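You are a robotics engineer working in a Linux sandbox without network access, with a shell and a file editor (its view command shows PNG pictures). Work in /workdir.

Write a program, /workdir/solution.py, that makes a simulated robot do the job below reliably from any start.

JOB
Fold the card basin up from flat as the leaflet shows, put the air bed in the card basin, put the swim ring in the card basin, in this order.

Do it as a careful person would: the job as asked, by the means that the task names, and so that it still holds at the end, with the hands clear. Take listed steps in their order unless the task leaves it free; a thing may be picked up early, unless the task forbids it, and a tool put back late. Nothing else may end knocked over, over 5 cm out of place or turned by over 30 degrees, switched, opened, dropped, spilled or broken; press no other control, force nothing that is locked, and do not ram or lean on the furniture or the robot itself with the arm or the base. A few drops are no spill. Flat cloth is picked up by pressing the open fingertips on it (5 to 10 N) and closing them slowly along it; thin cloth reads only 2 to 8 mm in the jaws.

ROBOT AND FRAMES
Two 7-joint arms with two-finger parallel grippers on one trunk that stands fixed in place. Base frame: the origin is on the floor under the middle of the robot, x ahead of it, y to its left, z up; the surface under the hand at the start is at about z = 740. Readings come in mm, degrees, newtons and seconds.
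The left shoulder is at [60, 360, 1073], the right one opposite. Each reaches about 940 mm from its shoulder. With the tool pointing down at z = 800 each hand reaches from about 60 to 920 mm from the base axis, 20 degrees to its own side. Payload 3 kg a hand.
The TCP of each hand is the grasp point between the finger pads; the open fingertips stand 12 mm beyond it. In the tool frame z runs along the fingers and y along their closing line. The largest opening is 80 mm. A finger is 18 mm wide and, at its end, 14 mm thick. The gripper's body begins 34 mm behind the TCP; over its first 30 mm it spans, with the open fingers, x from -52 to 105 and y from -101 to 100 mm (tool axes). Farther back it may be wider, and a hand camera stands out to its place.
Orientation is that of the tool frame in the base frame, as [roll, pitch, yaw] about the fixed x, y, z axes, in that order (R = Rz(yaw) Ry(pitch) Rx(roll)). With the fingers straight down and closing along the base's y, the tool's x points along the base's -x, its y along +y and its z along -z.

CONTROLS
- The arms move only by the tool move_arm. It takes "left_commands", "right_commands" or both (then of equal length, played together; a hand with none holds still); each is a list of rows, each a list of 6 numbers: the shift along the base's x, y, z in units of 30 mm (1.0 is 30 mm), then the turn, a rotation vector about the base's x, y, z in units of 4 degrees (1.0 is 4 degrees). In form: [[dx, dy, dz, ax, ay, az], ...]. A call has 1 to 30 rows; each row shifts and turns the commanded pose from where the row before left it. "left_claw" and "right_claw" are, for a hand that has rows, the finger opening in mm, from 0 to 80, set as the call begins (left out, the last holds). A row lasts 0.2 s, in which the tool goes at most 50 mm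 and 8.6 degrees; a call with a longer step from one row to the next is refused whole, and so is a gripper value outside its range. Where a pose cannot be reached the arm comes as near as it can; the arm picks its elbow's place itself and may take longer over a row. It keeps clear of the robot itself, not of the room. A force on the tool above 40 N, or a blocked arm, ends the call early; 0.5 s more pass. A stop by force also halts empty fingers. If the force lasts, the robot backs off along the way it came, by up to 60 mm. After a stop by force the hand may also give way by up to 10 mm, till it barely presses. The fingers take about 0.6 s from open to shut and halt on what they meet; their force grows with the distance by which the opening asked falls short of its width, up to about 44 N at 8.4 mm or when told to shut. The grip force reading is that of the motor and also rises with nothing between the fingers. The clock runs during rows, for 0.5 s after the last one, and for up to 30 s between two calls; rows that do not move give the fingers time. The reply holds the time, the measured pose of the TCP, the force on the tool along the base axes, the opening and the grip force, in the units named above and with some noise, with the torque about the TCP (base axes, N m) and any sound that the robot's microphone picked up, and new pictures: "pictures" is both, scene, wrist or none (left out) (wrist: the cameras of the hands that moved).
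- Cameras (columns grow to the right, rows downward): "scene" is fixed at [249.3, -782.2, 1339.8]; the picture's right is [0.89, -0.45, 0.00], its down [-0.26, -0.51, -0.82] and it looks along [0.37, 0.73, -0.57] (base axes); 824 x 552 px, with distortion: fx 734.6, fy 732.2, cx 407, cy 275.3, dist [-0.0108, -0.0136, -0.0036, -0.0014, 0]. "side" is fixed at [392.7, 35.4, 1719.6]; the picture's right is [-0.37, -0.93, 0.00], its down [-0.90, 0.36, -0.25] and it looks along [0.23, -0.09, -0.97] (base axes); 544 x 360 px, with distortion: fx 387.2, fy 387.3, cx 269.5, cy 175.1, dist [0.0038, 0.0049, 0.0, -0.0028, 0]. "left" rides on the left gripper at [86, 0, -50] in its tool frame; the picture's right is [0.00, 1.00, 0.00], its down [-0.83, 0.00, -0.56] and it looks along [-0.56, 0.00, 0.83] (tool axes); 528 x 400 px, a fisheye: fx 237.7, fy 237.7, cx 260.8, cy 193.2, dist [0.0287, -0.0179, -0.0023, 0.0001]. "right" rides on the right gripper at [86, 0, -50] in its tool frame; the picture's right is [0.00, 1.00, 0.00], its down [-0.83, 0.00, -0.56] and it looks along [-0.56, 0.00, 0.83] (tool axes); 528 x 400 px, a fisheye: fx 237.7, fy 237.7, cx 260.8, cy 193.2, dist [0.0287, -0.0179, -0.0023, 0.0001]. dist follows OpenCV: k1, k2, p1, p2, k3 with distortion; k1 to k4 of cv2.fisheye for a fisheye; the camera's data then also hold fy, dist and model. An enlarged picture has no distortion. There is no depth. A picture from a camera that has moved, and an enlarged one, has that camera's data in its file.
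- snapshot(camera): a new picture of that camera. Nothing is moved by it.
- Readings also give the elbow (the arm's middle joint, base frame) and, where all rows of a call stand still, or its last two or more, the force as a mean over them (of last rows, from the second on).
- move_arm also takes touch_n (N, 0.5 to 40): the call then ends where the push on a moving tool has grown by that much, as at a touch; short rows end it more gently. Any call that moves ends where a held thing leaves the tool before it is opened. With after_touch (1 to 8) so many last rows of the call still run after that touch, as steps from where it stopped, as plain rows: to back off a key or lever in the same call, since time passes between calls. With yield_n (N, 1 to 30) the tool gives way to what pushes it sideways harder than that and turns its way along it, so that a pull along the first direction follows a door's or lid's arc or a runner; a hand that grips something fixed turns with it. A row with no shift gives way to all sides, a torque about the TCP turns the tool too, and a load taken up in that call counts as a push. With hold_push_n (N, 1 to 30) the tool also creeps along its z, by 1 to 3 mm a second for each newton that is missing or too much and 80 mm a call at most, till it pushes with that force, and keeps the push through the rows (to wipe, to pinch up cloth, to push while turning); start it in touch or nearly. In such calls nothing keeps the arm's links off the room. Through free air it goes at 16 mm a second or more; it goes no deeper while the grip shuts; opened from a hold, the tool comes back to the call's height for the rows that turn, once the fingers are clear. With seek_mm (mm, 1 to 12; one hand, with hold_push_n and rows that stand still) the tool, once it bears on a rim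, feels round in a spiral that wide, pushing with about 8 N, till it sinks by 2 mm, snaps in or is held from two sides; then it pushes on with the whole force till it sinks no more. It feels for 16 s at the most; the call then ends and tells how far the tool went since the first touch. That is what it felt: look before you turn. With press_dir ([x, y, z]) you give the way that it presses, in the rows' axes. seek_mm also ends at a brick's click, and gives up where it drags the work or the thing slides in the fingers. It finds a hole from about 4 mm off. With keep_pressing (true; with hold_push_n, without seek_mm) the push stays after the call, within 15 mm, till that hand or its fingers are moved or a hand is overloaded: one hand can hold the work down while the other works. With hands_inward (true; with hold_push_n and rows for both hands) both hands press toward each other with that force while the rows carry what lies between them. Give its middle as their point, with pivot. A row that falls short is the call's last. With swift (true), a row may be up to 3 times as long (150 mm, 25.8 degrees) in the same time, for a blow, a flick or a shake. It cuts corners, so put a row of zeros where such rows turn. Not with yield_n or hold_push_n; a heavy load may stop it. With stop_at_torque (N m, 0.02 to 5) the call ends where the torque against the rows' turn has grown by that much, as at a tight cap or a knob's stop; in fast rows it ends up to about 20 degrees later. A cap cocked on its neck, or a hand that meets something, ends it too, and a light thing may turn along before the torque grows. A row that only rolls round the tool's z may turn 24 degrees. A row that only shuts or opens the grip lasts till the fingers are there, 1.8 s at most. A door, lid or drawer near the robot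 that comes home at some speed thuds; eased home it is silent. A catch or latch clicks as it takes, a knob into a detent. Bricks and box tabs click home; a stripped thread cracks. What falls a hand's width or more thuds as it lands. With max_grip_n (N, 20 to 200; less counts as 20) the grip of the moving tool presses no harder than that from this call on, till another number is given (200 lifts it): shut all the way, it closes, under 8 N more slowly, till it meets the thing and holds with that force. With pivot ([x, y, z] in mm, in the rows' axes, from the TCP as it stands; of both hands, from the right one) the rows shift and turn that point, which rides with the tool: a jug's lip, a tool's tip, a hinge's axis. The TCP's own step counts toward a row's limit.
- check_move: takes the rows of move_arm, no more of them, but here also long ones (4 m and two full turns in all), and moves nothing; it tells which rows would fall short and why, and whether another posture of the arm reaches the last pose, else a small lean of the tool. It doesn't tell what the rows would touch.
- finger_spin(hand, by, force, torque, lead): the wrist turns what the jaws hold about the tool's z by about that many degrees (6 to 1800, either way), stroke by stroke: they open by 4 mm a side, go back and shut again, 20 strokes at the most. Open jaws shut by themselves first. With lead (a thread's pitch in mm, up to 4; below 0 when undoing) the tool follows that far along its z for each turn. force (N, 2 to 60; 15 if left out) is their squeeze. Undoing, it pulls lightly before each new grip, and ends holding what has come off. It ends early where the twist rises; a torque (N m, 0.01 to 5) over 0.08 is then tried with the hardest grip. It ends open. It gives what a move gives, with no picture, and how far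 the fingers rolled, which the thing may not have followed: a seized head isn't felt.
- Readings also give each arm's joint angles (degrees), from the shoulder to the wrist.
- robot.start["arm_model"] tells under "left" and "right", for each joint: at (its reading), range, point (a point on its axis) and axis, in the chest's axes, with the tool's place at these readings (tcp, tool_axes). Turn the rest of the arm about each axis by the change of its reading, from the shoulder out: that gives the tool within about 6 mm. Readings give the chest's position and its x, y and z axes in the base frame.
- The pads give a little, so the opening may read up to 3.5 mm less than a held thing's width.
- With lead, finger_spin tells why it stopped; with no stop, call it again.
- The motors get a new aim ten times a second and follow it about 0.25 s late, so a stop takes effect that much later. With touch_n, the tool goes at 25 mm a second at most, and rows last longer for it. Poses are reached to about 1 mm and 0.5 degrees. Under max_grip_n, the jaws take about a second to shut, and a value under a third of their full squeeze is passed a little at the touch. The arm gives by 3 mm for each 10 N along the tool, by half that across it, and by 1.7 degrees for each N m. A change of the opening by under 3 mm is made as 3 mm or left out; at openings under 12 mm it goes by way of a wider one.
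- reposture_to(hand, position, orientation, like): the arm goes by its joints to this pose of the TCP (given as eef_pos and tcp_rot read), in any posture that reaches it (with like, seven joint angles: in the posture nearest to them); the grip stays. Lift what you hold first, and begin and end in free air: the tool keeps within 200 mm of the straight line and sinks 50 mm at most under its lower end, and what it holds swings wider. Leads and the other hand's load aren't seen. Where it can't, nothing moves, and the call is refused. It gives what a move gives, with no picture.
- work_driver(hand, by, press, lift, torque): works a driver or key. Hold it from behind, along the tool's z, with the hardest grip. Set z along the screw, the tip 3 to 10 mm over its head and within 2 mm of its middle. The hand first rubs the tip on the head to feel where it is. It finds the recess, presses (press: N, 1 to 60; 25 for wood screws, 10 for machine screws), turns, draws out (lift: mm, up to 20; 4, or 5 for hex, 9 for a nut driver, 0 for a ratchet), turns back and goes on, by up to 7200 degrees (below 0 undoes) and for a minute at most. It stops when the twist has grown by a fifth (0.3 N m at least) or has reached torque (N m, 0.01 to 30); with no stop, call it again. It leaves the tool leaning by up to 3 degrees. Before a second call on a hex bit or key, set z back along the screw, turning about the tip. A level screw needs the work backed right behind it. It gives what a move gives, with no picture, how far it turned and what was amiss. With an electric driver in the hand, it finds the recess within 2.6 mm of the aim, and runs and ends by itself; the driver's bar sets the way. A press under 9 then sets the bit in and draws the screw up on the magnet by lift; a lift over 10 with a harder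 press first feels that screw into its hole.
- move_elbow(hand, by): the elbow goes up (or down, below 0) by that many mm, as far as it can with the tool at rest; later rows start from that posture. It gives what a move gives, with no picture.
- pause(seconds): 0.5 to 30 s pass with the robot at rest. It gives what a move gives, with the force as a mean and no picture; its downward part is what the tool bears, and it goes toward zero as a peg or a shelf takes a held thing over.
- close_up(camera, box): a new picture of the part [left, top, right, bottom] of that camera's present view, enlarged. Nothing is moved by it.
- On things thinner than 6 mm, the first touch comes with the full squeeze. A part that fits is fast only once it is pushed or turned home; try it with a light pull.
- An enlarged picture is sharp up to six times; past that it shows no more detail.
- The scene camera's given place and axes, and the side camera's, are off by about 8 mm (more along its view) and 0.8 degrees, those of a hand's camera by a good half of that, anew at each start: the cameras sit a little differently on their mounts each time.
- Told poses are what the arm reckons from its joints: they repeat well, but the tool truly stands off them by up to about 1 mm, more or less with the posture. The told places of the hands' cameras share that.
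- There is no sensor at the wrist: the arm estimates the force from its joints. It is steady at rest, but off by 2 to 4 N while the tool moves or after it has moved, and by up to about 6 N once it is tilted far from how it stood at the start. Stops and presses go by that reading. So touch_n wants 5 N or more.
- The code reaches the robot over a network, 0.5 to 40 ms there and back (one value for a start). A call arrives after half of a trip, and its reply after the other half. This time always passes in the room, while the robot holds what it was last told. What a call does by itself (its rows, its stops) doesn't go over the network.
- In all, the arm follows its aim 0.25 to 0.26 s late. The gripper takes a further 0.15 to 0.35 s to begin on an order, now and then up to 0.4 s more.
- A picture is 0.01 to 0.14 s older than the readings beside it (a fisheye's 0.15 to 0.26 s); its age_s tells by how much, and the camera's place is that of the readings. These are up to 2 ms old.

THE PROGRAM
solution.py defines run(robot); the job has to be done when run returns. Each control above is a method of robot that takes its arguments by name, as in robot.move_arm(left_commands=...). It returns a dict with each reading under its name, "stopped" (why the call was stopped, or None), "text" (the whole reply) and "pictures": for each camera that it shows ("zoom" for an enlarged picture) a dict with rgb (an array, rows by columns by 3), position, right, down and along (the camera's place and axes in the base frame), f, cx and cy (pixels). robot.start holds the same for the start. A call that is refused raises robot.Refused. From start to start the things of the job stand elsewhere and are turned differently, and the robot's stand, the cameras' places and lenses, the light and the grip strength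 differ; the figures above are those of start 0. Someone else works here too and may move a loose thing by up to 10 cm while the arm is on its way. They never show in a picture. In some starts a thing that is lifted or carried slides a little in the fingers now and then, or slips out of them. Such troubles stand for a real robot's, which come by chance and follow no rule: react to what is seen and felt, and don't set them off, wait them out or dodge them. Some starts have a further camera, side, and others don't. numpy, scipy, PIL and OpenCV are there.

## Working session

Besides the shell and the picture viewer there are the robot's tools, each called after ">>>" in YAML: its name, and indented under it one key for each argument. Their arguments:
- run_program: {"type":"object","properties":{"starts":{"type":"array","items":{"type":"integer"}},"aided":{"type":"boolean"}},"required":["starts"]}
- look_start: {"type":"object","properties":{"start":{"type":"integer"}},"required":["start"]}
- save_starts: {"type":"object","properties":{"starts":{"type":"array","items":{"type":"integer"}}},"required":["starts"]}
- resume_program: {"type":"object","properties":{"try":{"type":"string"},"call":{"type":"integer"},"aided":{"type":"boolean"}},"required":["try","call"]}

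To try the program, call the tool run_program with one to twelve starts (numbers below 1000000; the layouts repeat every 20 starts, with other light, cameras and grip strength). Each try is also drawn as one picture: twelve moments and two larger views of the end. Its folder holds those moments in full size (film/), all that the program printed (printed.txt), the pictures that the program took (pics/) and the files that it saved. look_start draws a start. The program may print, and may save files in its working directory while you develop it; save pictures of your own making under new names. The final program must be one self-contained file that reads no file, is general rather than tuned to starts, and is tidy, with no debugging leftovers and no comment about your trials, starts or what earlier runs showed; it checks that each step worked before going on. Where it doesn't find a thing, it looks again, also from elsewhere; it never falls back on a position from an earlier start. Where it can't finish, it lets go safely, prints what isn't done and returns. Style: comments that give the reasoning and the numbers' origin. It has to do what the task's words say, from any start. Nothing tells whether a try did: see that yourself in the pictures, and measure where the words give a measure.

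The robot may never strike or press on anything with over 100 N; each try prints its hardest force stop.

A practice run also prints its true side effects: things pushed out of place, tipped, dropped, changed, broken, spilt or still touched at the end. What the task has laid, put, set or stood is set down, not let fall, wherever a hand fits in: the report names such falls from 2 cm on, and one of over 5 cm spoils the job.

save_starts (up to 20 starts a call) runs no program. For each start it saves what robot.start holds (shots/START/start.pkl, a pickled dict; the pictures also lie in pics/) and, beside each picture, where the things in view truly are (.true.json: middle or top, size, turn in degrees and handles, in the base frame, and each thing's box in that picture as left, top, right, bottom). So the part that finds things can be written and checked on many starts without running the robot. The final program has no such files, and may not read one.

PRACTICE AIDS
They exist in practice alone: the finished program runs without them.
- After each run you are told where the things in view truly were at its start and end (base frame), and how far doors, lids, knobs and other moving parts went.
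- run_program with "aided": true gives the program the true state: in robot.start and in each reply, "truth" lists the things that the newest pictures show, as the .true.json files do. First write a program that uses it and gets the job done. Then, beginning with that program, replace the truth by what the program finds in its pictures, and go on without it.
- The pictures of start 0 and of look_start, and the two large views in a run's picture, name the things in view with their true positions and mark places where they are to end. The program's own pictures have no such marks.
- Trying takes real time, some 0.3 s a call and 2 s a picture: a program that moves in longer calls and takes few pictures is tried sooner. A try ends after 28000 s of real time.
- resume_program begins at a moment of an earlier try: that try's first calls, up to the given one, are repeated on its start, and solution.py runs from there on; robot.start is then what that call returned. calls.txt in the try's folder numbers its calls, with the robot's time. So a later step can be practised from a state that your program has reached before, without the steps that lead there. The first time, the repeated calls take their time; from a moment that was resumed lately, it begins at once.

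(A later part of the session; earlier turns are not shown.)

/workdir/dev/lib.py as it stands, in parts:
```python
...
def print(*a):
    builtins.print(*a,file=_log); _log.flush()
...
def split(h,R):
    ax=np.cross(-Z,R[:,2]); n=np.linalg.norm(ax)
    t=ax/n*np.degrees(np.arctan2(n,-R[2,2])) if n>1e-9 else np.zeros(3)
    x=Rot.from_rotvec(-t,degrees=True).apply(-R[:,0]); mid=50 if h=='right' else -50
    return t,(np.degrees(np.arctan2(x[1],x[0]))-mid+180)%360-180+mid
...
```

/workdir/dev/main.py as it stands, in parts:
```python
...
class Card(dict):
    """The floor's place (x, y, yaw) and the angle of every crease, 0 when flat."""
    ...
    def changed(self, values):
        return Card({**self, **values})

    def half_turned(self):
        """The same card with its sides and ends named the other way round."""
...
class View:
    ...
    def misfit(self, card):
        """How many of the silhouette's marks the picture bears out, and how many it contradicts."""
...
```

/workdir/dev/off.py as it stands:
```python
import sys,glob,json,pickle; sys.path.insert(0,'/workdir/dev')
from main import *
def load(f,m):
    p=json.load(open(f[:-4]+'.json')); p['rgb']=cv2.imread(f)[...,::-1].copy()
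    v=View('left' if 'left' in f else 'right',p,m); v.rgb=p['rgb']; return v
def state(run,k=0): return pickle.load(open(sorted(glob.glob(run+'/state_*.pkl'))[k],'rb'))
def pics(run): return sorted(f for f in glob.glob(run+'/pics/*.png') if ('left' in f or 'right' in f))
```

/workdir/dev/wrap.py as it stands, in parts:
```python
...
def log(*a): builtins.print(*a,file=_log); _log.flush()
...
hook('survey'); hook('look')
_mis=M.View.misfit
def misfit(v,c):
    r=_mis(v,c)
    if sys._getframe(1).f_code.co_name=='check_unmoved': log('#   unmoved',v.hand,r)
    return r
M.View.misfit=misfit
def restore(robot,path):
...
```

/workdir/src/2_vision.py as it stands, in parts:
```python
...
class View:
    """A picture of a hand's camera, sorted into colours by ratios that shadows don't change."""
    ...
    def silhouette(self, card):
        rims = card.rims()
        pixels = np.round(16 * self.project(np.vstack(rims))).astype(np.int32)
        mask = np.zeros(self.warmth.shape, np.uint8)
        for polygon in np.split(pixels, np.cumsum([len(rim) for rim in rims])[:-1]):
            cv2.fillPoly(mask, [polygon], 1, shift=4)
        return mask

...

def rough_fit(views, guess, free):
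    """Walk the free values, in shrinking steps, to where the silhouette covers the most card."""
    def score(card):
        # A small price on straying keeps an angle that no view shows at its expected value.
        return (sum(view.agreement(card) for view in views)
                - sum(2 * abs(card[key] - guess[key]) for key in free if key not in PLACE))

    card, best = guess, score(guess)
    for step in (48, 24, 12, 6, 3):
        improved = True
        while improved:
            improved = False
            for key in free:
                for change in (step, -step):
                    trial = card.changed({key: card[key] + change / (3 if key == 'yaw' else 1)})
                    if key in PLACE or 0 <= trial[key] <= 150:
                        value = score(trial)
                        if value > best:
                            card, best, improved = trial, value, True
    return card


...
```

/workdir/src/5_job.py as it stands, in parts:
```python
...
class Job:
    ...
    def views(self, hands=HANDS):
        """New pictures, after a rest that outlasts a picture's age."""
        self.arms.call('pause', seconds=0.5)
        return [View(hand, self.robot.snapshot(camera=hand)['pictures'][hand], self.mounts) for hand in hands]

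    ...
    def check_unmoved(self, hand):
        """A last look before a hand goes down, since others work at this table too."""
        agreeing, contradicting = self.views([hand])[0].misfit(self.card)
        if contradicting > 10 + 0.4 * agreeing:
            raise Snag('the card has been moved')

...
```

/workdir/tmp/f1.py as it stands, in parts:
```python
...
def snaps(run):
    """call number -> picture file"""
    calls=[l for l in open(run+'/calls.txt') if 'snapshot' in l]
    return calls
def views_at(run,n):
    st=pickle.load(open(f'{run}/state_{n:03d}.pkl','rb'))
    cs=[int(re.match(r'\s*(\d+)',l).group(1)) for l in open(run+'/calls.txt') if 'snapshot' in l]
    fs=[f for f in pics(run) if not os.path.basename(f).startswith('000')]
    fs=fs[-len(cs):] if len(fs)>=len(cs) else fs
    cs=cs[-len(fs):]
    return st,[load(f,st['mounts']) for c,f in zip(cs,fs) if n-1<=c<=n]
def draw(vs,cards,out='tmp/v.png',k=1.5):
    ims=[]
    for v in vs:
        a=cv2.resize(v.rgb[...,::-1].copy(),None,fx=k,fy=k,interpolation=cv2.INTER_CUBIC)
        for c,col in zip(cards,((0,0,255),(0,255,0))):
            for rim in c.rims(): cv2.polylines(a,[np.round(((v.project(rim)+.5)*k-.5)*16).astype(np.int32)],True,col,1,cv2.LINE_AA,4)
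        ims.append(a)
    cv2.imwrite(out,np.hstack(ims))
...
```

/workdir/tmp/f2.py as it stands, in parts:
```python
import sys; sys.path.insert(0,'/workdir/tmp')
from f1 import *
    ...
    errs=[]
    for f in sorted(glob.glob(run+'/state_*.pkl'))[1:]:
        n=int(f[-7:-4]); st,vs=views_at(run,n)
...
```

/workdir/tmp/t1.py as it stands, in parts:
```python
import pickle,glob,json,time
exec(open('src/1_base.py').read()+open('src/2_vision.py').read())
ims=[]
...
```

>>> run_program:
  starts: [0,7,1,16]
  aided: true

```text
start 0: the program ran to its end; ended at 907 s after 568 calls; force stops 5, the hardest at 40 N; side effects: none; picture: runs/067_start0/film.png
truly, at the start (base frame, mm): card basin middle [687.0, -103.0, 741.0], turned -135.0 degrees; air bed middle [637.0, -419.0, 749.0], turned 126.0 degrees; card basin top [690.0, -106.0, 742.0], turned -135.0 degrees; swim ring middle [621.0, 143.0, 749.0], turned -82.0 degrees; card basin left front ear middle [715.0, 52.0, 741.0], turned to 0.0 degrees (shut 90.0, open 0.0); card basin front wall middle [622.0, -37.0, 741.0], turned to 0.0 degrees (shut 90.0, open 0.0); card basin right inner wall middle [562.0, -226.0, 741.0], turned to 0.0 degrees (shut 90.0, open 0.0); card basin left wall top middle [794.0, 3.0, 741.0], turned to 0.0 degrees (shut 90.0, open 0.0); card basin left outer wall middle [776.0, -16.0, 741.0], turned to 0.0 degrees (shut 90.0, open 0.0); card basin left inner wall middle [812.0, 20.0, 741.0], turned to 0.0 degrees (shut 90.0, open 0.0); card basin right wall top middle [580.0, -208.0, 741.0], turned to 0.0 degrees (shut 90.0, open 0.0); card basin right back ear middle [659.0, -258.0, 741.0], turned to 0.0 degrees (shut 90.0, open 0.0); card basin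 right outer wall middle [598.0, -190.0, 741.0], turned to 0.0 degrees (shut 90.0, open 0.0); card basin right front ear middle [532.0, -129.0, 741.0], turned to 0.0 degrees (shut 90.0, open 0.0); card basin left back ear middle [842.0, -77.0, 741.0], turned to 0.0 degrees (shut 90.0, open 0.0); card basin back wall middle [752.0, -169.0, 741.0], turned to -0.0 degrees (shut 90.0, open 0.0)
truly, at the end (base frame, mm): card basin middle [524.0, 17.0, 741.0], turned 91.0 degrees; air bed middle [523.0, -18.0, 751.0], turned 91.0 degrees; card basin top [520.0, 17.0, 742.0], turned 91.0 degrees; swim ring middle [522.0, 57.0, 751.0], turned -170.0 degrees; card basin right wall top middle [522.0, 116.0, 788.0], turned to 88.4 degrees (shut 90.0, open 0.0); card basin left wall top middle [526.0, -81.0, 788.0], turned to 88.1 degrees (shut 90.0, open 0.0); card basin right outer wall middle [522.0, 118.0, 765.0], turned to 89.4 degrees (shut 90.0, open 0.0); card basin left outer wall middle [526.0, -84.0, 765.0], turned to 89.5 degrees (shut 90.0, open 0.0); card basin left back ear middle [487.0, -82.0, 763.0], turned to 89.6 degrees (shut 90.0, open 0.0); card basin right inner wall middle [522.0, 114.0, 765.0], turned to 91.6 degrees (shut 90.0, open 0.0); card basin left inner wall middle [526.0, -79.0, 765.0], turned to 92.4 degrees (shut 90.0, open 0.0); card basin right back ear middle [483.0, 115.0, 763.0], turned to 89.6 degrees (shut 90.0, open 0.0); card basin right front ear middle [560.0, 117.0, 763.0], turned to 89.6 degrees (shut 90.0, open 0.0); card basin left front ear middle [564.0, -80.0, 763.0], turned to 89.6 degrees (shut 90.0, open 0.0); card basin back wall middle [455.0, 16.0, 765.0], turned to 89.3 degrees (shut 90.0, open 0.0); card basin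 front wall middle [593.0, 19.0, 765.0], turned to 89.3 degrees (shut 90.0, open 0.0)
truly, parts that move: card basin left front ear turns from 90 (shut) to 0 (open) degrees: 0 at the start, -8.4 to 152.8 on the way, 89.6 at the end; card basin front wall turns from 90 (shut) to 0 (open) degrees: 0 at the start, 0 to 144.9 on the way, 89.3 at the end; card basin right inner wall turns from 90 (shut) to 0 (open) degrees: 0 at the start, 0 to 105 on the way, 91.6 at the end; card basin left wall top turns from 90 (shut) to 0 (open) degrees: 0 at the start, 0 to 103.8 on the way, 88.1 at the end; card basin left outer wall turns from 90 (shut) to 0 (open) degrees: 0 at the start, 0 to 90.5 on the way, 89.5 at the end; card basin left inner wall turns from 90 (shut) to 0 (open) degrees: 0 at the start, 0 to 104.5 on the way, 92.4 at the end; card basin right wall top turns from 90 (shut) to 0 (open) degrees: 0 at the start, 0 to 103.9 on the way, 88.4 at the end; card basin right back ear turns from 90 (shut) to 0 (open) degrees: 0 at the start, -9.2 to 151.4 on the way, 89.6 at the end
lift the first long wall: stopped in row 1 (left hand): the force on the tool passed its limit at 40 N (the readings are from after the stop); the commanded pose is now the measured one
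lift the first long wall: stopped in row 1 (left hand): the force on the tool passed its limit at 40 N (the readings are from after the stop); the commanded pose is now the measured one
lift the first long wall: stopped in row 1 (left hand): the force on the tool passed its limit at 40 N (the readings are from after the stop); the commanded pose is now the measured one
close an end wall: stopped in row 1 (left hand): the force on the tool passed its limit at 40 N (the readings are from after the stop); the commanded pose is now the measured one
Done: the basin is folded, with the air bed and the swim ring in it.

start 7: the program ran to its end; ended at 291 s after 209 calls; force stops 0; side effects: none; picture: runs/067_start7/film.png
truly, at the start (base frame, mm): card basin middle [626.0, 11.0, 741.0], turned 107.0 degrees; air bed middle [619.0, -314.0, 749.0], turned 54.0 degrees; card basin top [622.0, 10.0, 742.0], turned 107.0 degrees; swim ring middle [615.0, 313.0, 749.0], turned -58.0 degrees; card basin left back ear middle [578.0, -139.0, 741.0], turned to 0.0 degrees (shut 90.0, open 0.0); card basin right inner wall middle [574.0, 179.0, 741.0], turned to 0.0 degrees (shut 90.0, open 0.0); card basin right front ear middle [674.0, 161.0, 741.0], turned to 0.0 degrees (shut 90.0, open 0.0); card basin right wall top middle [581.0, 155.0, 741.0], turned to 0.0 degrees (shut 90.0, open 0.0); card basin right outer wall middle [589.0, 130.0, 741.0], turned to 0.0 degrees (shut 90.0, open 0.0); card basin left inner wall middle [678.0, -157.0, 741.0], turned to 0.0 degrees (shut 90.0, open 0.0); card basin left wall top middle [671.0, -132.0, 741.0], turned to 0.0 degrees (shut 90.0, open 0.0); card basin left outer wall middle [663.0, -108.0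, 741.0], turned to 0.0 degrees (shut 90.0, open 0.0); card basin back wall middle [538.0, -16.0, 741.0], turned to -0.0 degrees (shut 90.0, open 0.0); card basin right back ear middle [501.0, 107.0, 741.0], turned to 0.0 degrees (shut 90.0, open 0.0); card basin front wall middle [714.0, 39.0, 741.0], turned to 0.0 degrees (shut 90.0, open 0.0); card basin left front ear middle [751.0, -85.0, 741.0], turned to 0.0 degrees (shut 90.0, open 0.0)
truly, at the end (base frame, mm): card basin middle [474.0, 16.0, 741.0], turned -90.0 degrees; air bed middle [619.0, -314.0, 749.0], turned 54.0 degrees; card basin top [478.0, 16.0, 742.0], turned -90.0 degrees; swim ring middle [615.0, 313.0, 749.0], turned -58.0 degrees; card basin left inner wall middle [475.0, 192.0, 741.0], turned to -0.0 degrees (shut 90.0, open 0.0); card basin right inner wall middle [474.0, -160.0, 741.0], turned to -0.0 degrees (shut 90.0, open 0.0); card basin left wall top middle [475.0, 166.0, 741.0], turned to 0.1 degrees (shut 90.0, open 0.0); card basin right wall top middle [474.0, -134.0, 741.0], turned to 0.1 degrees (shut 90.0, open 0.0); card basin left front ear middle [395.0, 145.0, 760.0], turned to 0.2 degrees (shut 90.0, open 0.0); card basin right front ear middle [394.0, -112.0, 760.0], turned to 1.1 degrees (shut 90.0, open 0.0); card basin left outer wall middle [475.0, 141.0, 741.0], turned to 0.0 degrees (shut 90.0, open 0.0); card basin right outer wall middle [474.0, -108.0, 741.0], turned to 0.1 degrees (shut 90.0, open 0.0); card basin right back ear middle [544.0, -113.0, 763.0], turned to -1.1 degrees (shut 90.0, open 0.0); card basin left back ear middle [545.0, 145.0, 763.0], turned to -1.1 degrees (shut 90.0, open 0.0); card basin front wall middle [393.0, 16.0, 761.0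], turned to 58.0 degrees (shut 90.0, open 0.0); card basin back wall middle [544.0, 16.0, 765.0], turned to 86.7 degrees (shut 90.0, open 0.0)
truly, parts that move: card basin left back ear turns from 90 (shut) to 0 (open) degrees: 0 at the start, -10.7 to 0.1 on the way, -1.1 at the end; card basin right inner wall turns from 90 (shut) to 0 (open) degrees: 0 at the start, 0 to 0 on the way, -0 at the end; card basin right front ear turns from 90 (shut) to 0 (open) degrees: 0 at the start, 0 to 1.3 on the way, 1.1 at the end; card basin right wall top turns from 90 (shut) to 0 (open) degrees: 0 at the start, 0 to 0.2 on the way, 0.1 at the end; card basin right outer wall turns from 90 (shut) to 0 (open) degrees: 0 at the start, 0 to 0.3 on the way, 0.1 at the end; card basin left inner wall turns from 90 (shut) to 0 (open) degrees: 0 at the start, 0 to 0 on the way, -0 at the end; card basin left wall top turns from 90 (shut) to 0 (open) degrees: 0 at the start, 0 to 0.2 on the way, 0.1 at the end; card basin left outer wall turns from 90 (shut) to 0 (open) degrees: 0 at the start, 0 to 0.2 on the way, 0 at the end
stand a long wall up: the card has been moved
stand a long wall up: the card has been moved
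stand a long wall up: the card has been moved
stand a long wall up: the card has been moved
stand a long wall up: the card has been moved
Stopped: could not stand a long wall up. Not done: fold the card basin, put the air bed in it, put the swim ring in it

start 1: the program ran to its end; ended at 539 s after 377 calls; force stops 5, the hardest at 50 N; side effects: none; picture: runs/067_start1/film.png
truly, at the start (base frame, mm): card basin middle [516.0, -136.0, 741.0], turned 108.0 degrees; air bed middle [545.0, -416.0, 749.0], turned 168.0 degrees; card basin top [513.0, -137.0, 742.0], turned 108.0 degrees; swim ring middle [525.0, 131.0, 749.0], turned -93.0 degrees; card basin right inner wall middle [463.0, 31.0, 741.0], turned to 0.0 degrees (shut 90.0, open 0.0); card basin right wall top middle [471.0, 7.0, 741.0], turned to 0.0 degrees (shut 90.0, open 0.0); card basin right outer wall middle [479.0, -18.0, 741.0], turned to 0.0 degrees (shut 90.0, open 0.0); card basin right front ear middle [564.0, 14.0, 741.0], turned to 0.0 degrees (shut 90.0, open 0.0); card basin right back ear middle [391.0, -41.0, 741.0], turned to 0.0 degrees (shut 90.0, open 0.0); card basin left inner wall middle [570.0, -303.0, 741.0], turned to 0.0 degrees (shut 90.0, open 0.0); card basin left back ear middle [469.0, -286.0, 741.0], turned to 0.0 degrees (shut 90.0, open 0.0); card basin left wall top middle [562.0, -279.0, 741.0], turned to 0.0 degrees (shut 90.0, open 0.0); card basin left outer wall middle [554.0, -255.0, 741.0], turned to 0.0 degrees (shut 90.0, open 0.0); card basin front wall middle [604.0, -108.0, 741.0], turned to 0.0 degrees (shut 90.0, open 0.0); card basin back wall middle [429.0, -164.0, 741.0], turned to -0.0 degrees (shut 90.0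, open 0.0); card basin left front ear middle [642.0, -231.0, 741.0], turned to 0.0 degrees (shut 90.0, open 0.0)
truly, at the end (base frame, mm): card basin middle [414.0, 17.0, 741.0], turned -90.0 degrees; air bed middle [545.0, -416.0, 749.0], turned 168.0 degrees; card basin top [418.0, 17.0, 742.0], turned -90.0 degrees; swim ring middle [451.0, 344.0, 749.0], turned -93.0 degrees; card basin left back ear middle [484.0, 146.0, 763.0], turned to -1.1 degrees (shut 90.0, open 0.0); card basin right back ear middle [485.0, -112.0, 763.0], turned to -1.1 degrees (shut 90.0, open 0.0); card basin right inner wall middle [414.0, -159.0, 741.0], turned to 0.0 degrees (shut 90.0, open 0.0); card basin left inner wall middle [413.0, 192.0, 741.0], turned to 0.1 degrees (shut 90.0, open 0.0); card basin right wall top middle [414.0, -134.0, 741.0], turned to 0.2 degrees (shut 90.0, open 0.0); card basin left wall top middle [413.0, 167.0, 741.0], turned to 0.2 degrees (shut 90.0, open 0.0); card basin right outer wall middle [414.0, -108.0, 741.0], turned to 0.0 degrees (shut 90.0, open 0.0); card basin left outer wall middle [413.0, 141.0, 741.0], turned to 0.1 degrees (shut 90.0, open 0.0); card basin right front ear middle [344.0, -112.0, 763.0], turned to -1.0 degrees (shut 90.0, open 0.0); card basin left front ear middle [343.0, 145.0, 763.0], turned to -1.0 degrees (shut 90.0, open 0.0); card basin back wall middle [485.0, 17.0, 764.0], turned to 84.1 degrees (shut 90.0, open 0.0); card basin front wall middle [344.0, 16.0, 765.0], turned to 86.8 degrees (shut 90.0, open 0.0)
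truly, parts that move: card basin right inner wall turns from 90 (shut) to 0 (open) degrees: 0 at the start, 0 to 0 on the way, 0 at the end; card basin right wall top turns from 90 (shut) to 0 (open) degrees: 0 at the start, 0 to 0.3 on the way, 0.2 at the end; card basin right outer wall turns from 90 (shut) to 0 (open) degrees: 0 at the start, 0 to 0.7 on the way, 0 at the end; card basin right front ear turns from 90 (shut) to 0 (open) degrees: 0 at the start, -10.7 to 1.3 on the way, -1 at the end; card basin right back ear turns from 90 (shut) to 0 (open) degrees: 0 at the start, -10.7 to 0 on the way, -1.1 at the end; card basin left inner wall turns from 90 (shut) to 0 (open) degrees: 0 at the start, 0 to 0.1 on the way, 0.1 at the end; card basin left back ear turns from 90 (shut) to 0 (open) degrees: 0 at the start, -10.7 to 0 on the way, -1.1 at the end; card basin left wall top turns from 90 (shut) to 0 (open) degrees: 0 at the start, 0 to 0.3 on the way, 0.2 at the end
draw the blank to the table's edge: stopped in row 7 (right hand): the force on the tool passed its limit at 40 N (the readings are from after the stop); the commanded pose is now the measured one
draw the blank to the table's edge: stopped in row 6 (left hand): the force on the tool passed its limit at 40 N (the readings are from after the stop); the commanded pose is now the measured one
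lift the first long wall: stopped in row 28 (left hand): the force on the tool passed its limit at 41 N (the readings are from after the stop); the commanded pose is now the measured one
lift the second long wall: stopped in row 29 (left hand): the force on the tool passed its limit at 50 N (the readings are from after the stop); the commanded pose is now the measured one
lift the second long wall: stopped in row 28 (left hand): the force on the tool passed its limit at 40 N (the readings are from after the stop); the commanded pose is now the measured one
fold an ear in: the card has been moved
fold an ear in: the card has been moved
fold an ear in: the card has been moved
fold an ear in: the card has been moved
fold an ear in: the card has been moved
Stopped: could not fold an ear in. Not done: fold the card basin, put the air bed in it, put the swim ring in it

start 16: the program ran to its end; ended at 709 s after 434 calls; force stops 0; side effects: none; picture: runs/067_start16/film.png
truly, at the start (base frame, mm): card basin middle [576.0, -58.0, 741.0], turned -84.0 degrees; air bed middle [497.0, -294.0, 749.0], turned -83.0 degrees; card basin top [580.0, -58.0, 742.0], turned -84.0 degrees; swim ring middle [532.0, 343.0, 749.0], turned -87.0 degrees; card basin right front ear middle [501.0, -196.0, 741.0], turned to 0.0 degrees (shut 90.0, open 0.0); card basin right inner wall middle [596.0, -233.0, 741.0], turned to 0.0 degrees (shut 90.0, open 0.0); card basin right wall top middle [593.0, -207.0, 741.0], turned to 0.0 degrees (shut 90.0, open 0.0); card basin right outer wall middle [590.0, -182.0, 741.0], turned to 0.0 degrees (shut 90.0, open 0.0); card basin front wall middle [485.0, -68.0, 741.0], turned to 0.0 degrees (shut 90.0, open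 0.0); card basin right back ear middle [681.0, -176.0, 741.0], turned to 0.0 degrees (shut 90.0, open 0.0); card basin left inner wall middle [556.0, 117.0, 741.0], turned to 0.0 degrees (shut 90.0, open 0.0); card basin left wall top middle [559.0, 91.0, 741.0], turned to 0.0 degrees (shut 90.0, open 0.0); card basin left back ear middle [652.0, 80.0, 741.0], turned to 0.0 degrees (shut 90.0, open 0.0); card basin left outer wall middle [562.0, 66.0, 741.0], turned to 0.0 degrees (shut 90.0, open 0.0); tower staircase middle [675.0, -500.0, 775.0], turned -90.0 degrees; card basin back wall middle [668.0, -48.0, 741.0], turned to -0.0 degrees (shut 90.0, open 0.0)
truly, at the end (base frame, mm): card basin middle [429.0, 22.0, 741.0], turned 92.0 degrees; air bed middle [431.0, -12.0, 751.0], turned -88.0 degrees; card basin top [425.0, 22.0, 742.0], turned 92.0 degrees; swim ring middle [428.0, 61.0, 751.0], turned -175.0 degrees; card basin left wall top middle [432.0, -77.0, 788.0], turned to 88.2 degrees (shut 90.0, open 0.0); card basin right wall top middle [426.0, 121.0, 788.0], turned to 89.5 degrees (shut 90.0, open 0.0); card basin left outer wall middle [432.0, -79.0, 765.0], turned to 89.5 degrees (shut 90.0, open 0.0); card basin left inner wall middle [432.0, -75.0, 765.0], turned to 92.3 degrees (shut 90.0, open 0.0); card basin right outer wall middle [426.0, 123.0, 765.0], turned to 89.4 degrees (shut 90.0, open 0.0); card basin right front ear middle [465.0, 121.0, 763.0], turned to 89.6 degrees (shut 90.0, open 0.0); card basin left front ear middle [471.0, -76.0, 763.0], turned to 89.6 degrees (shut 90.0, open 0.0); card basin right inner wall middle [426.0, 118.0, 765.0], turned to 89.6 degrees (shut 90.0, open 0.0); card basin left back ear middle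 [394.0, -78.0, 763.0], turned to 89.6 degrees (shut 90.0, open 0.0); card basin right back ear middle [388.0, 119.0, 763.0], turned to 89.6 degrees (shut 90.0, open 0.0); card basin front wall middle [498.0, 24.0, 765.0], turned to 89.2 degrees (shut 90.0, open 0.0); card basin back wall middle [360.0, 20.0, 765.0], turned to 89.2 degrees (shut 90.0, open 0.0)
truly, parts that move: card basin right front ear turns from 90 (shut) to 0 (open) degrees: 0 at the start, -9.5 to 151.2 on the way, 89.6 at the end; card basin right inner wall turns from 90 (shut) to 0 (open) degrees: 0 at the start, 0 to 102.8 on the way, 89.6 at the end; card basin right wall top turns from 90 (shut) to 0 (open) degrees: 0 at the start, 0 to 103.9 on the way, 89.5 at the end; card basin right outer wall turns from 90 (shut) to 0 (open) degrees: 0 at the start, 0 to 90.5 on the way, 89.4 at the end; card basin front wall turns from 90 (shut) to 0 (open) degrees: 0 at the start, 0 to 145.4 on the way, 89.2 at the end; card basin right back ear turns from 90 (shut) to 0 (open) degrees: 0 at the start, -9.1 to 152.7 on the way, 89.6 at the end; card basin left inner wall turns from 90 (shut) to 0 (open) degrees: 0 at the start, 0 to 107.4 on the way, 92.3 at the end; card basin left wall top turns from 90 (shut) to 0 (open) degrees: 0 at the start, 0 to 104.1 on the way, 88.2 at the end
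close an end wall: the card has been moved
close an end wall: the card has been moved
close an end wall: the card has been moved
Done: the basin is folded, with the air bed and the swim ring in it.
```

```bash
cd /workdir; ./lg 067 bad | grep -v 'set_down\|held thing left\|click, click' | cut -c1-220
```

```text
### runs/067_start0/
#104 [151] shut_on_wall:950 l:(520,106,754) F(0,2,3) w75.8 s38(124,-67,40,-18) r:(437,-3,780) F(-1,0,-1) w1.2 s29(131,-96,40,28) >> stopped in row 1 (left hand): the force on the tool passed its limit at 40 N (the readin
!! lift the first long wall: stopped in row 1 (left hand): the force on the tool passed its limit at 40 N (the readings are from after the stop)
#105 [151] let_go:753 l:(520,106,754) F(-1,0,1) w75.8 s38(124,-67,40,-18) r:(438,-3,780) F(0,1,-1) w1.2 s29(131,-97,40,28) >> stopped in row 1 (left hand): the force on the tool passed its limit at 40 N (the readings are
#141 [199] shut_on_wall:950 l:(520,104,754) F(0,-1,1) w76.0 s38(124,-67,41,-18) r:(438,-5,779) F(1,1,-1) w1.2 s29(131,-96,39,26) >> stopped in row 1 (left hand): the force on the tool passed its limit at 40 N (the readin
!! lift the first long wall: stopped in row 1 (left hand): the force on the tool passed its limit at 40 N (the readings are from after the stop)
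#192 [264] shut_on_wall:950 l:(521,104,754) F(-1,0,2) w75.8 s38(124,-67,40,-18) r:(438,-4,780) F(0,3,-2) w1.2 s30(131,-96,40,27) >> stopped in row 1 (left hand): the force on the tool passed its limit at 40 N (the readin
!! lift the first long wall: stopped in row 1 (left hand): the force on the tool passed its limit at 40 N (the readings are from after the stop)
#460 [739] seat_tabs:1195 l:(522,116,756) F(0,1,0) w13.6 s68(123,-88,64,78) r:(455,-59,775) F(0,1,-2) w29.8 s46(130,-77,47,-4) >> stopped in row 1 (left hand): the force on the tool passed its limit at 40 N (the readings
!! close an end wall: stopped in row 1 (left hand): the force on the tool passed its limit at 40 N (the readings are from after the stop)
!! Done: the basin is folded, with the air bed and the swim ring in it.
### runs/067_start1/
#69 [107] drag:935 l:(379,160,754) F(0,0,1) w49.0 s26(149,-78,25,-2) r:(381,-63,755) F(-1,0,0) w51.1 s31(140,-71,31,1) >> stopped in row 7 (right hand): the force on the tool passed its limit at 40 N (the readings are fr
!! draw the blank to the table's edge: stopped in row 7 (right hand): the force on the tool passed its limit at 40 N (the readings are from after the stop)
#85 [125] drag:935 l:(378,161,754) F(-1,0,0) w49.0 s25(149,-77,25,-2) r:(381,-63,755) F(1,0,0) w51.1 s29(140,-69,30,0) >> stopped in row 6 (left hand): the force on the tool passed its limit at 40 N (the readings are fro
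!! draw the blank to the table's edge: stopped in row 6 (left hand): the force on the tool passed its limit at 40 N (the readings are from after the stop)
#136 [190] scoop:977 l:(372,105,755) F(1,0,4) w75.5 s28(145,-74,27,2) r:(310,-6,787) F(-1,-1,0) w79.9 s-27(148,-65,-1,39) >> stopped in row 28 (left hand): the force on the tool passed its limit at 41 N (the readings are
!! lift the first long wall: stopped in row 28 (left hand): the force on the tool passed its limit at 41 N (the readings are from after the stop)
#192 [289] scoop:977 l:(371,106,755) F(1,-1,3) w75.9 s29(145,-75,28,2) r:(310,-2,788) F(-3,-1,0) w79.8 s-25(148,-60,0,34) >> stopped in row 29 (left hand): the force on the tool passed its limit at 50 N (the readings are
!! lift the second long wall: stopped in row 29 (left hand): the force on the tool passed its limit at 50 N (the readings are from after the stop)
#222 [332] scoop:977 l:(374,108,754) F(1,1,3) w76.0 s28(145,-74,28,3) r:(314,-4,787) F(-2,-2,-1) w79.8 s-29(148,-61,-4,34) >> stopped in row 28 (left hand): the force on the tool passed its limit at 40 N (the readings ar
!! lift the second long wall: stopped in row 28 (left hand): the force on the tool passed its limit at 40 N (the readings are from after the stop)
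!! fold an ear in: the card has been moved
!! fold an ear in: the card has been moved
!! fold an ear in: the card has been moved
!! fold an ear in: the card has been moved
!! fold an ear in: the card has been moved
!! Stopped: could not fold an ear in. Not done: fold the card basin, put the air bed in it, put the swim ring in it
### runs/067_start16/
!! close an end wall: the card has been moved
!! close an end wall: the card has been moved
!! close an end wall: the card has been moved
!! Done: the basin is folded, with the air bed and the swim ring in it.
### runs/067_start7/
!! stand a long wall up: the card has been moved
!! stand a long wall up: the card has been moved
!! stand a long wall up: the card has been moved
!! stand a long wall up: the card has been moved
!! stand a long wall up: the card has been moved
!! Stopped: could not stand a long wall up. Not done: fold the card basin, put the air bed in it, put the swim ring in it
```

```bash
cd /workdir; for d in runs/067*; do grep unmoved $d/log.txt | sed 's/#   unmoved //; s/left/l/; s/right/r/; s/ //g' | tr '\n' ' '; echo; echo; done; ./lg 067_start7 all | grep -v stand_by | tail -9 | cut -c1-200
```

```text
l(197,0) l(194,0) l(157,0) l(136,4) l(93,7) l(131,0) l(104,4) l(161,0) l(135,0) l(106,2) l(150,0) l(138,1) l(99,5) l(98,1) r(111,7) l(229,1) r(252,0) r(88,5) l(186,6) l(234,1) r(188,0) l(187,14) r(219,3) r(239,0) l(235,7) 

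l(187,3) l(147,6) l(153,3) l(134,2) l(133,0) l(113,1) l(71,0) l(140,0) l(62,2) l(97,3) l(151,0) l(98,3) l(155,0) l(144,0) l(95,2) r(110,54) l(158,1) r(119,77) r(119,61) r(116,88) r(118,81) r(123,74) 

l(173,0) l(177,0) l(149,0) l(130,0) l(108,0) l(98,2) r(131,42) l(127,3) r(116,27) r(165,4) l(204,0) l(157,1) r(193,17) l(203,0) r(126,98) r(126,93) r(108,78) r(150,66) l(240,0) 

l(144,0) l(119,0) l(119,0) l(116,1) l(113,1) l(90,11) l(95,6) r(98,42) l(56,77) l(51,60) l(50,87) l(56,67) l(58,71) 

!! stand a long wall up: the card has been moved
== #199 look est (475.1,16.3,-0.7) W 58 86   bed(618,-316)e(-1,-2) ring(615,311)e(0,-2)
        true (474.0,16.0,0.0) W 58 87 E 1 0 -1 -1 R 0 0 0 L 0 0 0
#200 [286] take_wall:942 l:(549,77,870) F(0,-2,-1) w30.1 s51(117,-59,62,-25)
#   unmoved left (58, 71)
!! stand a long wall up: the card has been moved
== #209 look est (475.0,16.4,-0.7) W 58 86   bed(616,-315)e(-3,-1) ring(616,311)e(1,-2)
        true (474.0,16.0,0.0) W 58 87 E 1 0 -1 -1 R 0 0 0 L 0 0 0
!! Stopped: could not stand a long wall up. Not done: fold the card basin, put the air bed in it, put the swim ring in it
```

```bash
cd /workdir && cat > tmp/f3.py <<'P'
import sys; sys.path.insert(0,'/workdir/tmp')
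from f1 import *
out=[]
for run,n,k in (('runs/067_start7',199,202),('runs/067_start1',None,None)):
    if n is None:
        n=int(sorted(glob.glob(run+'/state_*.pkl'))[-2][-7:-4]); k=n+3
    st=pickle.load(open(f'{run}/state_{n:03d}.pkl','rb'))
    cs=[int(re.match(r'\s*(\d+)',l).group(1)) for l in open(run+'/calls.txt') if 'snapshot' in l]
    fs=[f for f in pics(run) if not os.path.basename(f).startswith('000')]
    v=load(fs[cs.index(k)],st['mounts']); c=Card(st['card']); print(v.misfit(c),v.lens.get('age_s')); draw([v],[c],k=1.2); out.append(cv2.imread('tmp/v.png'))
cv2.imwrite('tmp/v.png',np.hstack(out))
P
python3 tmp/f3.py
```

```text
(58, 71) 0.216
(123, 74) 0.169
```

View /workdir/tmp/v.png

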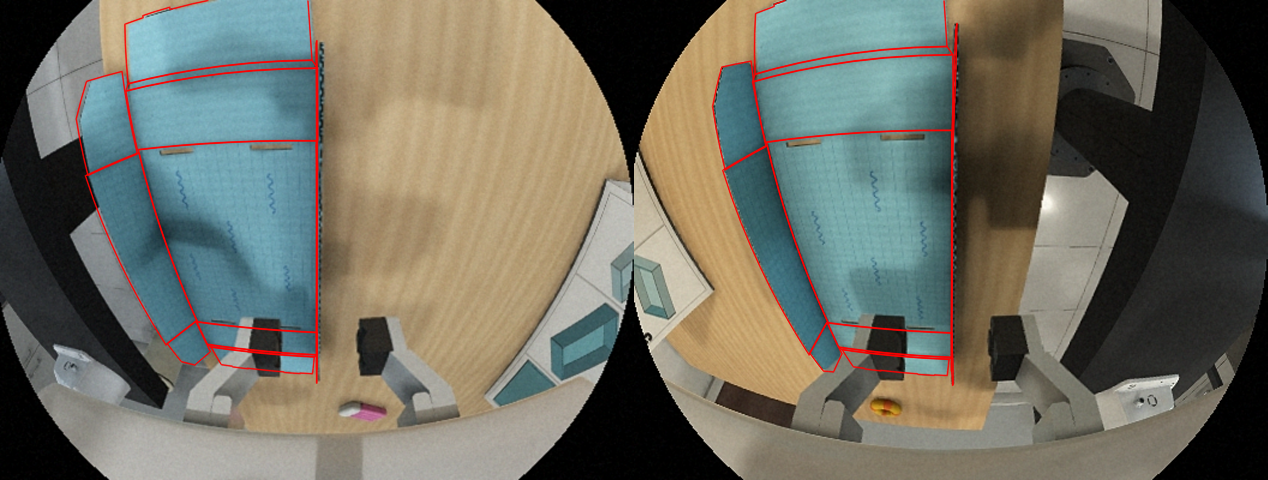

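```bash
cd /workdir && python3 - <<'P'
f='src/2_vision.py'; s=open(f).read()
s=s.replace('''

def rough_fit(''','''
    def astray(self, card):
        """Table inside the silhouette and card just outside it, as a share of its area."""
        inside = self.silhouette(card)
        core, near, far = (grow(inside, np.ones((size, size), np.uint8)) > 0
                           for grow, size in ((cv2.erode, 9), (cv2.dilate, 9), (cv2.dilate, 41)))
        return (self.colours['wood'][core].sum() + self.colours['card'][far & ~near].sum()) / max(inside.sum(), 1)


def rough_fit(''',1); open(f,'w').write(s)
f='src/5_job.py'; s=open(f).read()
s=s.replace('''        agreeing, contradicting = self.views([hand])[0].misfit(self.card)
        if contradicting > 10 + 0.4 * agreeing:
''','''        if self.views([hand])[0].astray(self.card) > 0.06:     # a shift of about 8 mm
'''); open(f,'w').write(s)
f='dev/wrap.py'; s=open(f).read()
s=s.replace("_mis=M.View.misfit","_mis=M.View.astray").replace("M.View.misfit=misfit","M.View.astray=misfit").replace("v.hand,r)","v.hand,round(float(r),3))"); open(f,'w').write(s)
P
./mk dev; cat > tmp/f4.py <<'P'
import sys; sys.path.insert(0,'/workdir/tmp')
from f1 import *
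R=[]
for run in glob.glob('runs/067*'):
    cs=[int(re.match(r'\s*(\d+)',l).group(1)) for l in open(run+'/calls.txt') if 'snapshot' in l]
    fs=[f for f in pics(run) if not os.path.basename(f).startswith('000')]
    L=open(run+'/log.txt').read().split('\n')
    for i,l in enumerate(L):
        if 'unmoved' in l:
            k=int(re.match(r'#(\d+)',L[i-1]).group(1))+2
            n=max(int(f[-7:-4]) for f in glob.glob(run+'/state_*') if int(f[-7:-4])<k)
            st=pickle.load(open(f'{run}/state_{n:03d}.pkl','rb')); v=load(fs[cs.index(k)],st['mounts']); c=Card(st['card'])
            if abs(c['yaw'])>90: c=c.half_turned()
            R.append([v.astray(c.changed({'x':c['x']+dx,'y':c['y']+dy})) for dx,dy in((0,0),(5,0),(-5,0),(10,0),(-10,0),(0,10),(0,-10),(0,25),(0,-25),(0,80),(0,-80))])
print(np.round(np.percentile(R,[0,10,50,90,100],axis=0),3))
P
python3 tmp/f4.py; ls runs/067_start1/state_* | head -12 | tr '\n' ' '; ./lg 067_start1 | grep == | head -9 | cut -c1-80
```

```text
[[0.    0.002 0.001 0.021 0.014 0.003 0.005 0.012 0.016 0.052 0.063]
 [0.    0.004 0.003 0.029 0.02  0.007 0.006 0.022 0.022 0.071 0.088]
 [0.001 0.007 0.006 0.036 0.029 0.017 0.018 0.082 0.08  0.186 0.174]
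 [0.003 0.025 0.015 0.073 0.059 0.047 0.045 0.133 0.143 0.325 0.263]
 [0.013 0.054 0.028 0.107 0.072 0.073 0.075 0.172 0.169 0.448 0.413]]
runs/067_start1/state_011.pkl runs/067_start1/state_032.pkl runs/067_start1/state_048.pkl runs/067_start1/state_062.pkl runs/067_start1/state_078.pkl runs/067_start1/state_101.pkl runs/067_start1/state_115.pkl runs/067_start1/state_129.pkl runs/067_start1/state_145.pkl runs/067_start1/state_159.pkl runs/067_start1/state_185.pkl runs/067_start1/state_201.pkl == #11 survey est (516.3,-136.6,17.4) W 0 0   bed(544,-417)e(-1,-1) ring(526,130
== #32 look est (516.4,-136.5,17.4) W 0 0   bed(543,-417)e(-2,-1) ring(450,345)e
== #48 look est (408.2,37.2,10.6) W 0 0   bed(544,-417)e(-1,-1) ring(450,345)e(-
== #62 look est (385.5,48.7,6.3) W 0 0   bed(544,-417)e(-1,-1) ring(453,342)e(2,
== #78 look est (383.2,48.8,5.4) W 0 0   bed(544,-417)e(-1,-1) ring(453,343)e(2,
== #101 look est (380.7,48.8,4.4) W 1 3 E 0 0 -2 -2 R 2 -4 0 L 3 -3 -4   bed(544
== #115 look est (375.3,50.0,2.0) W 1 3 E 0 0 -2 -2 R 2 -4 0 L 3 -3 -4   bed(544
== #129 look est (371.5,50.2,0.6) W 1 3 E 0 0 -2 -2 R 2 -4 0 L 3 -3 -4   bed(544
== #145 look est (387.3,58.9,7.2) W 20 3 E 0 0 -2 -2 R 2 -4 0 L 3 -3 -4   bed(54
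```

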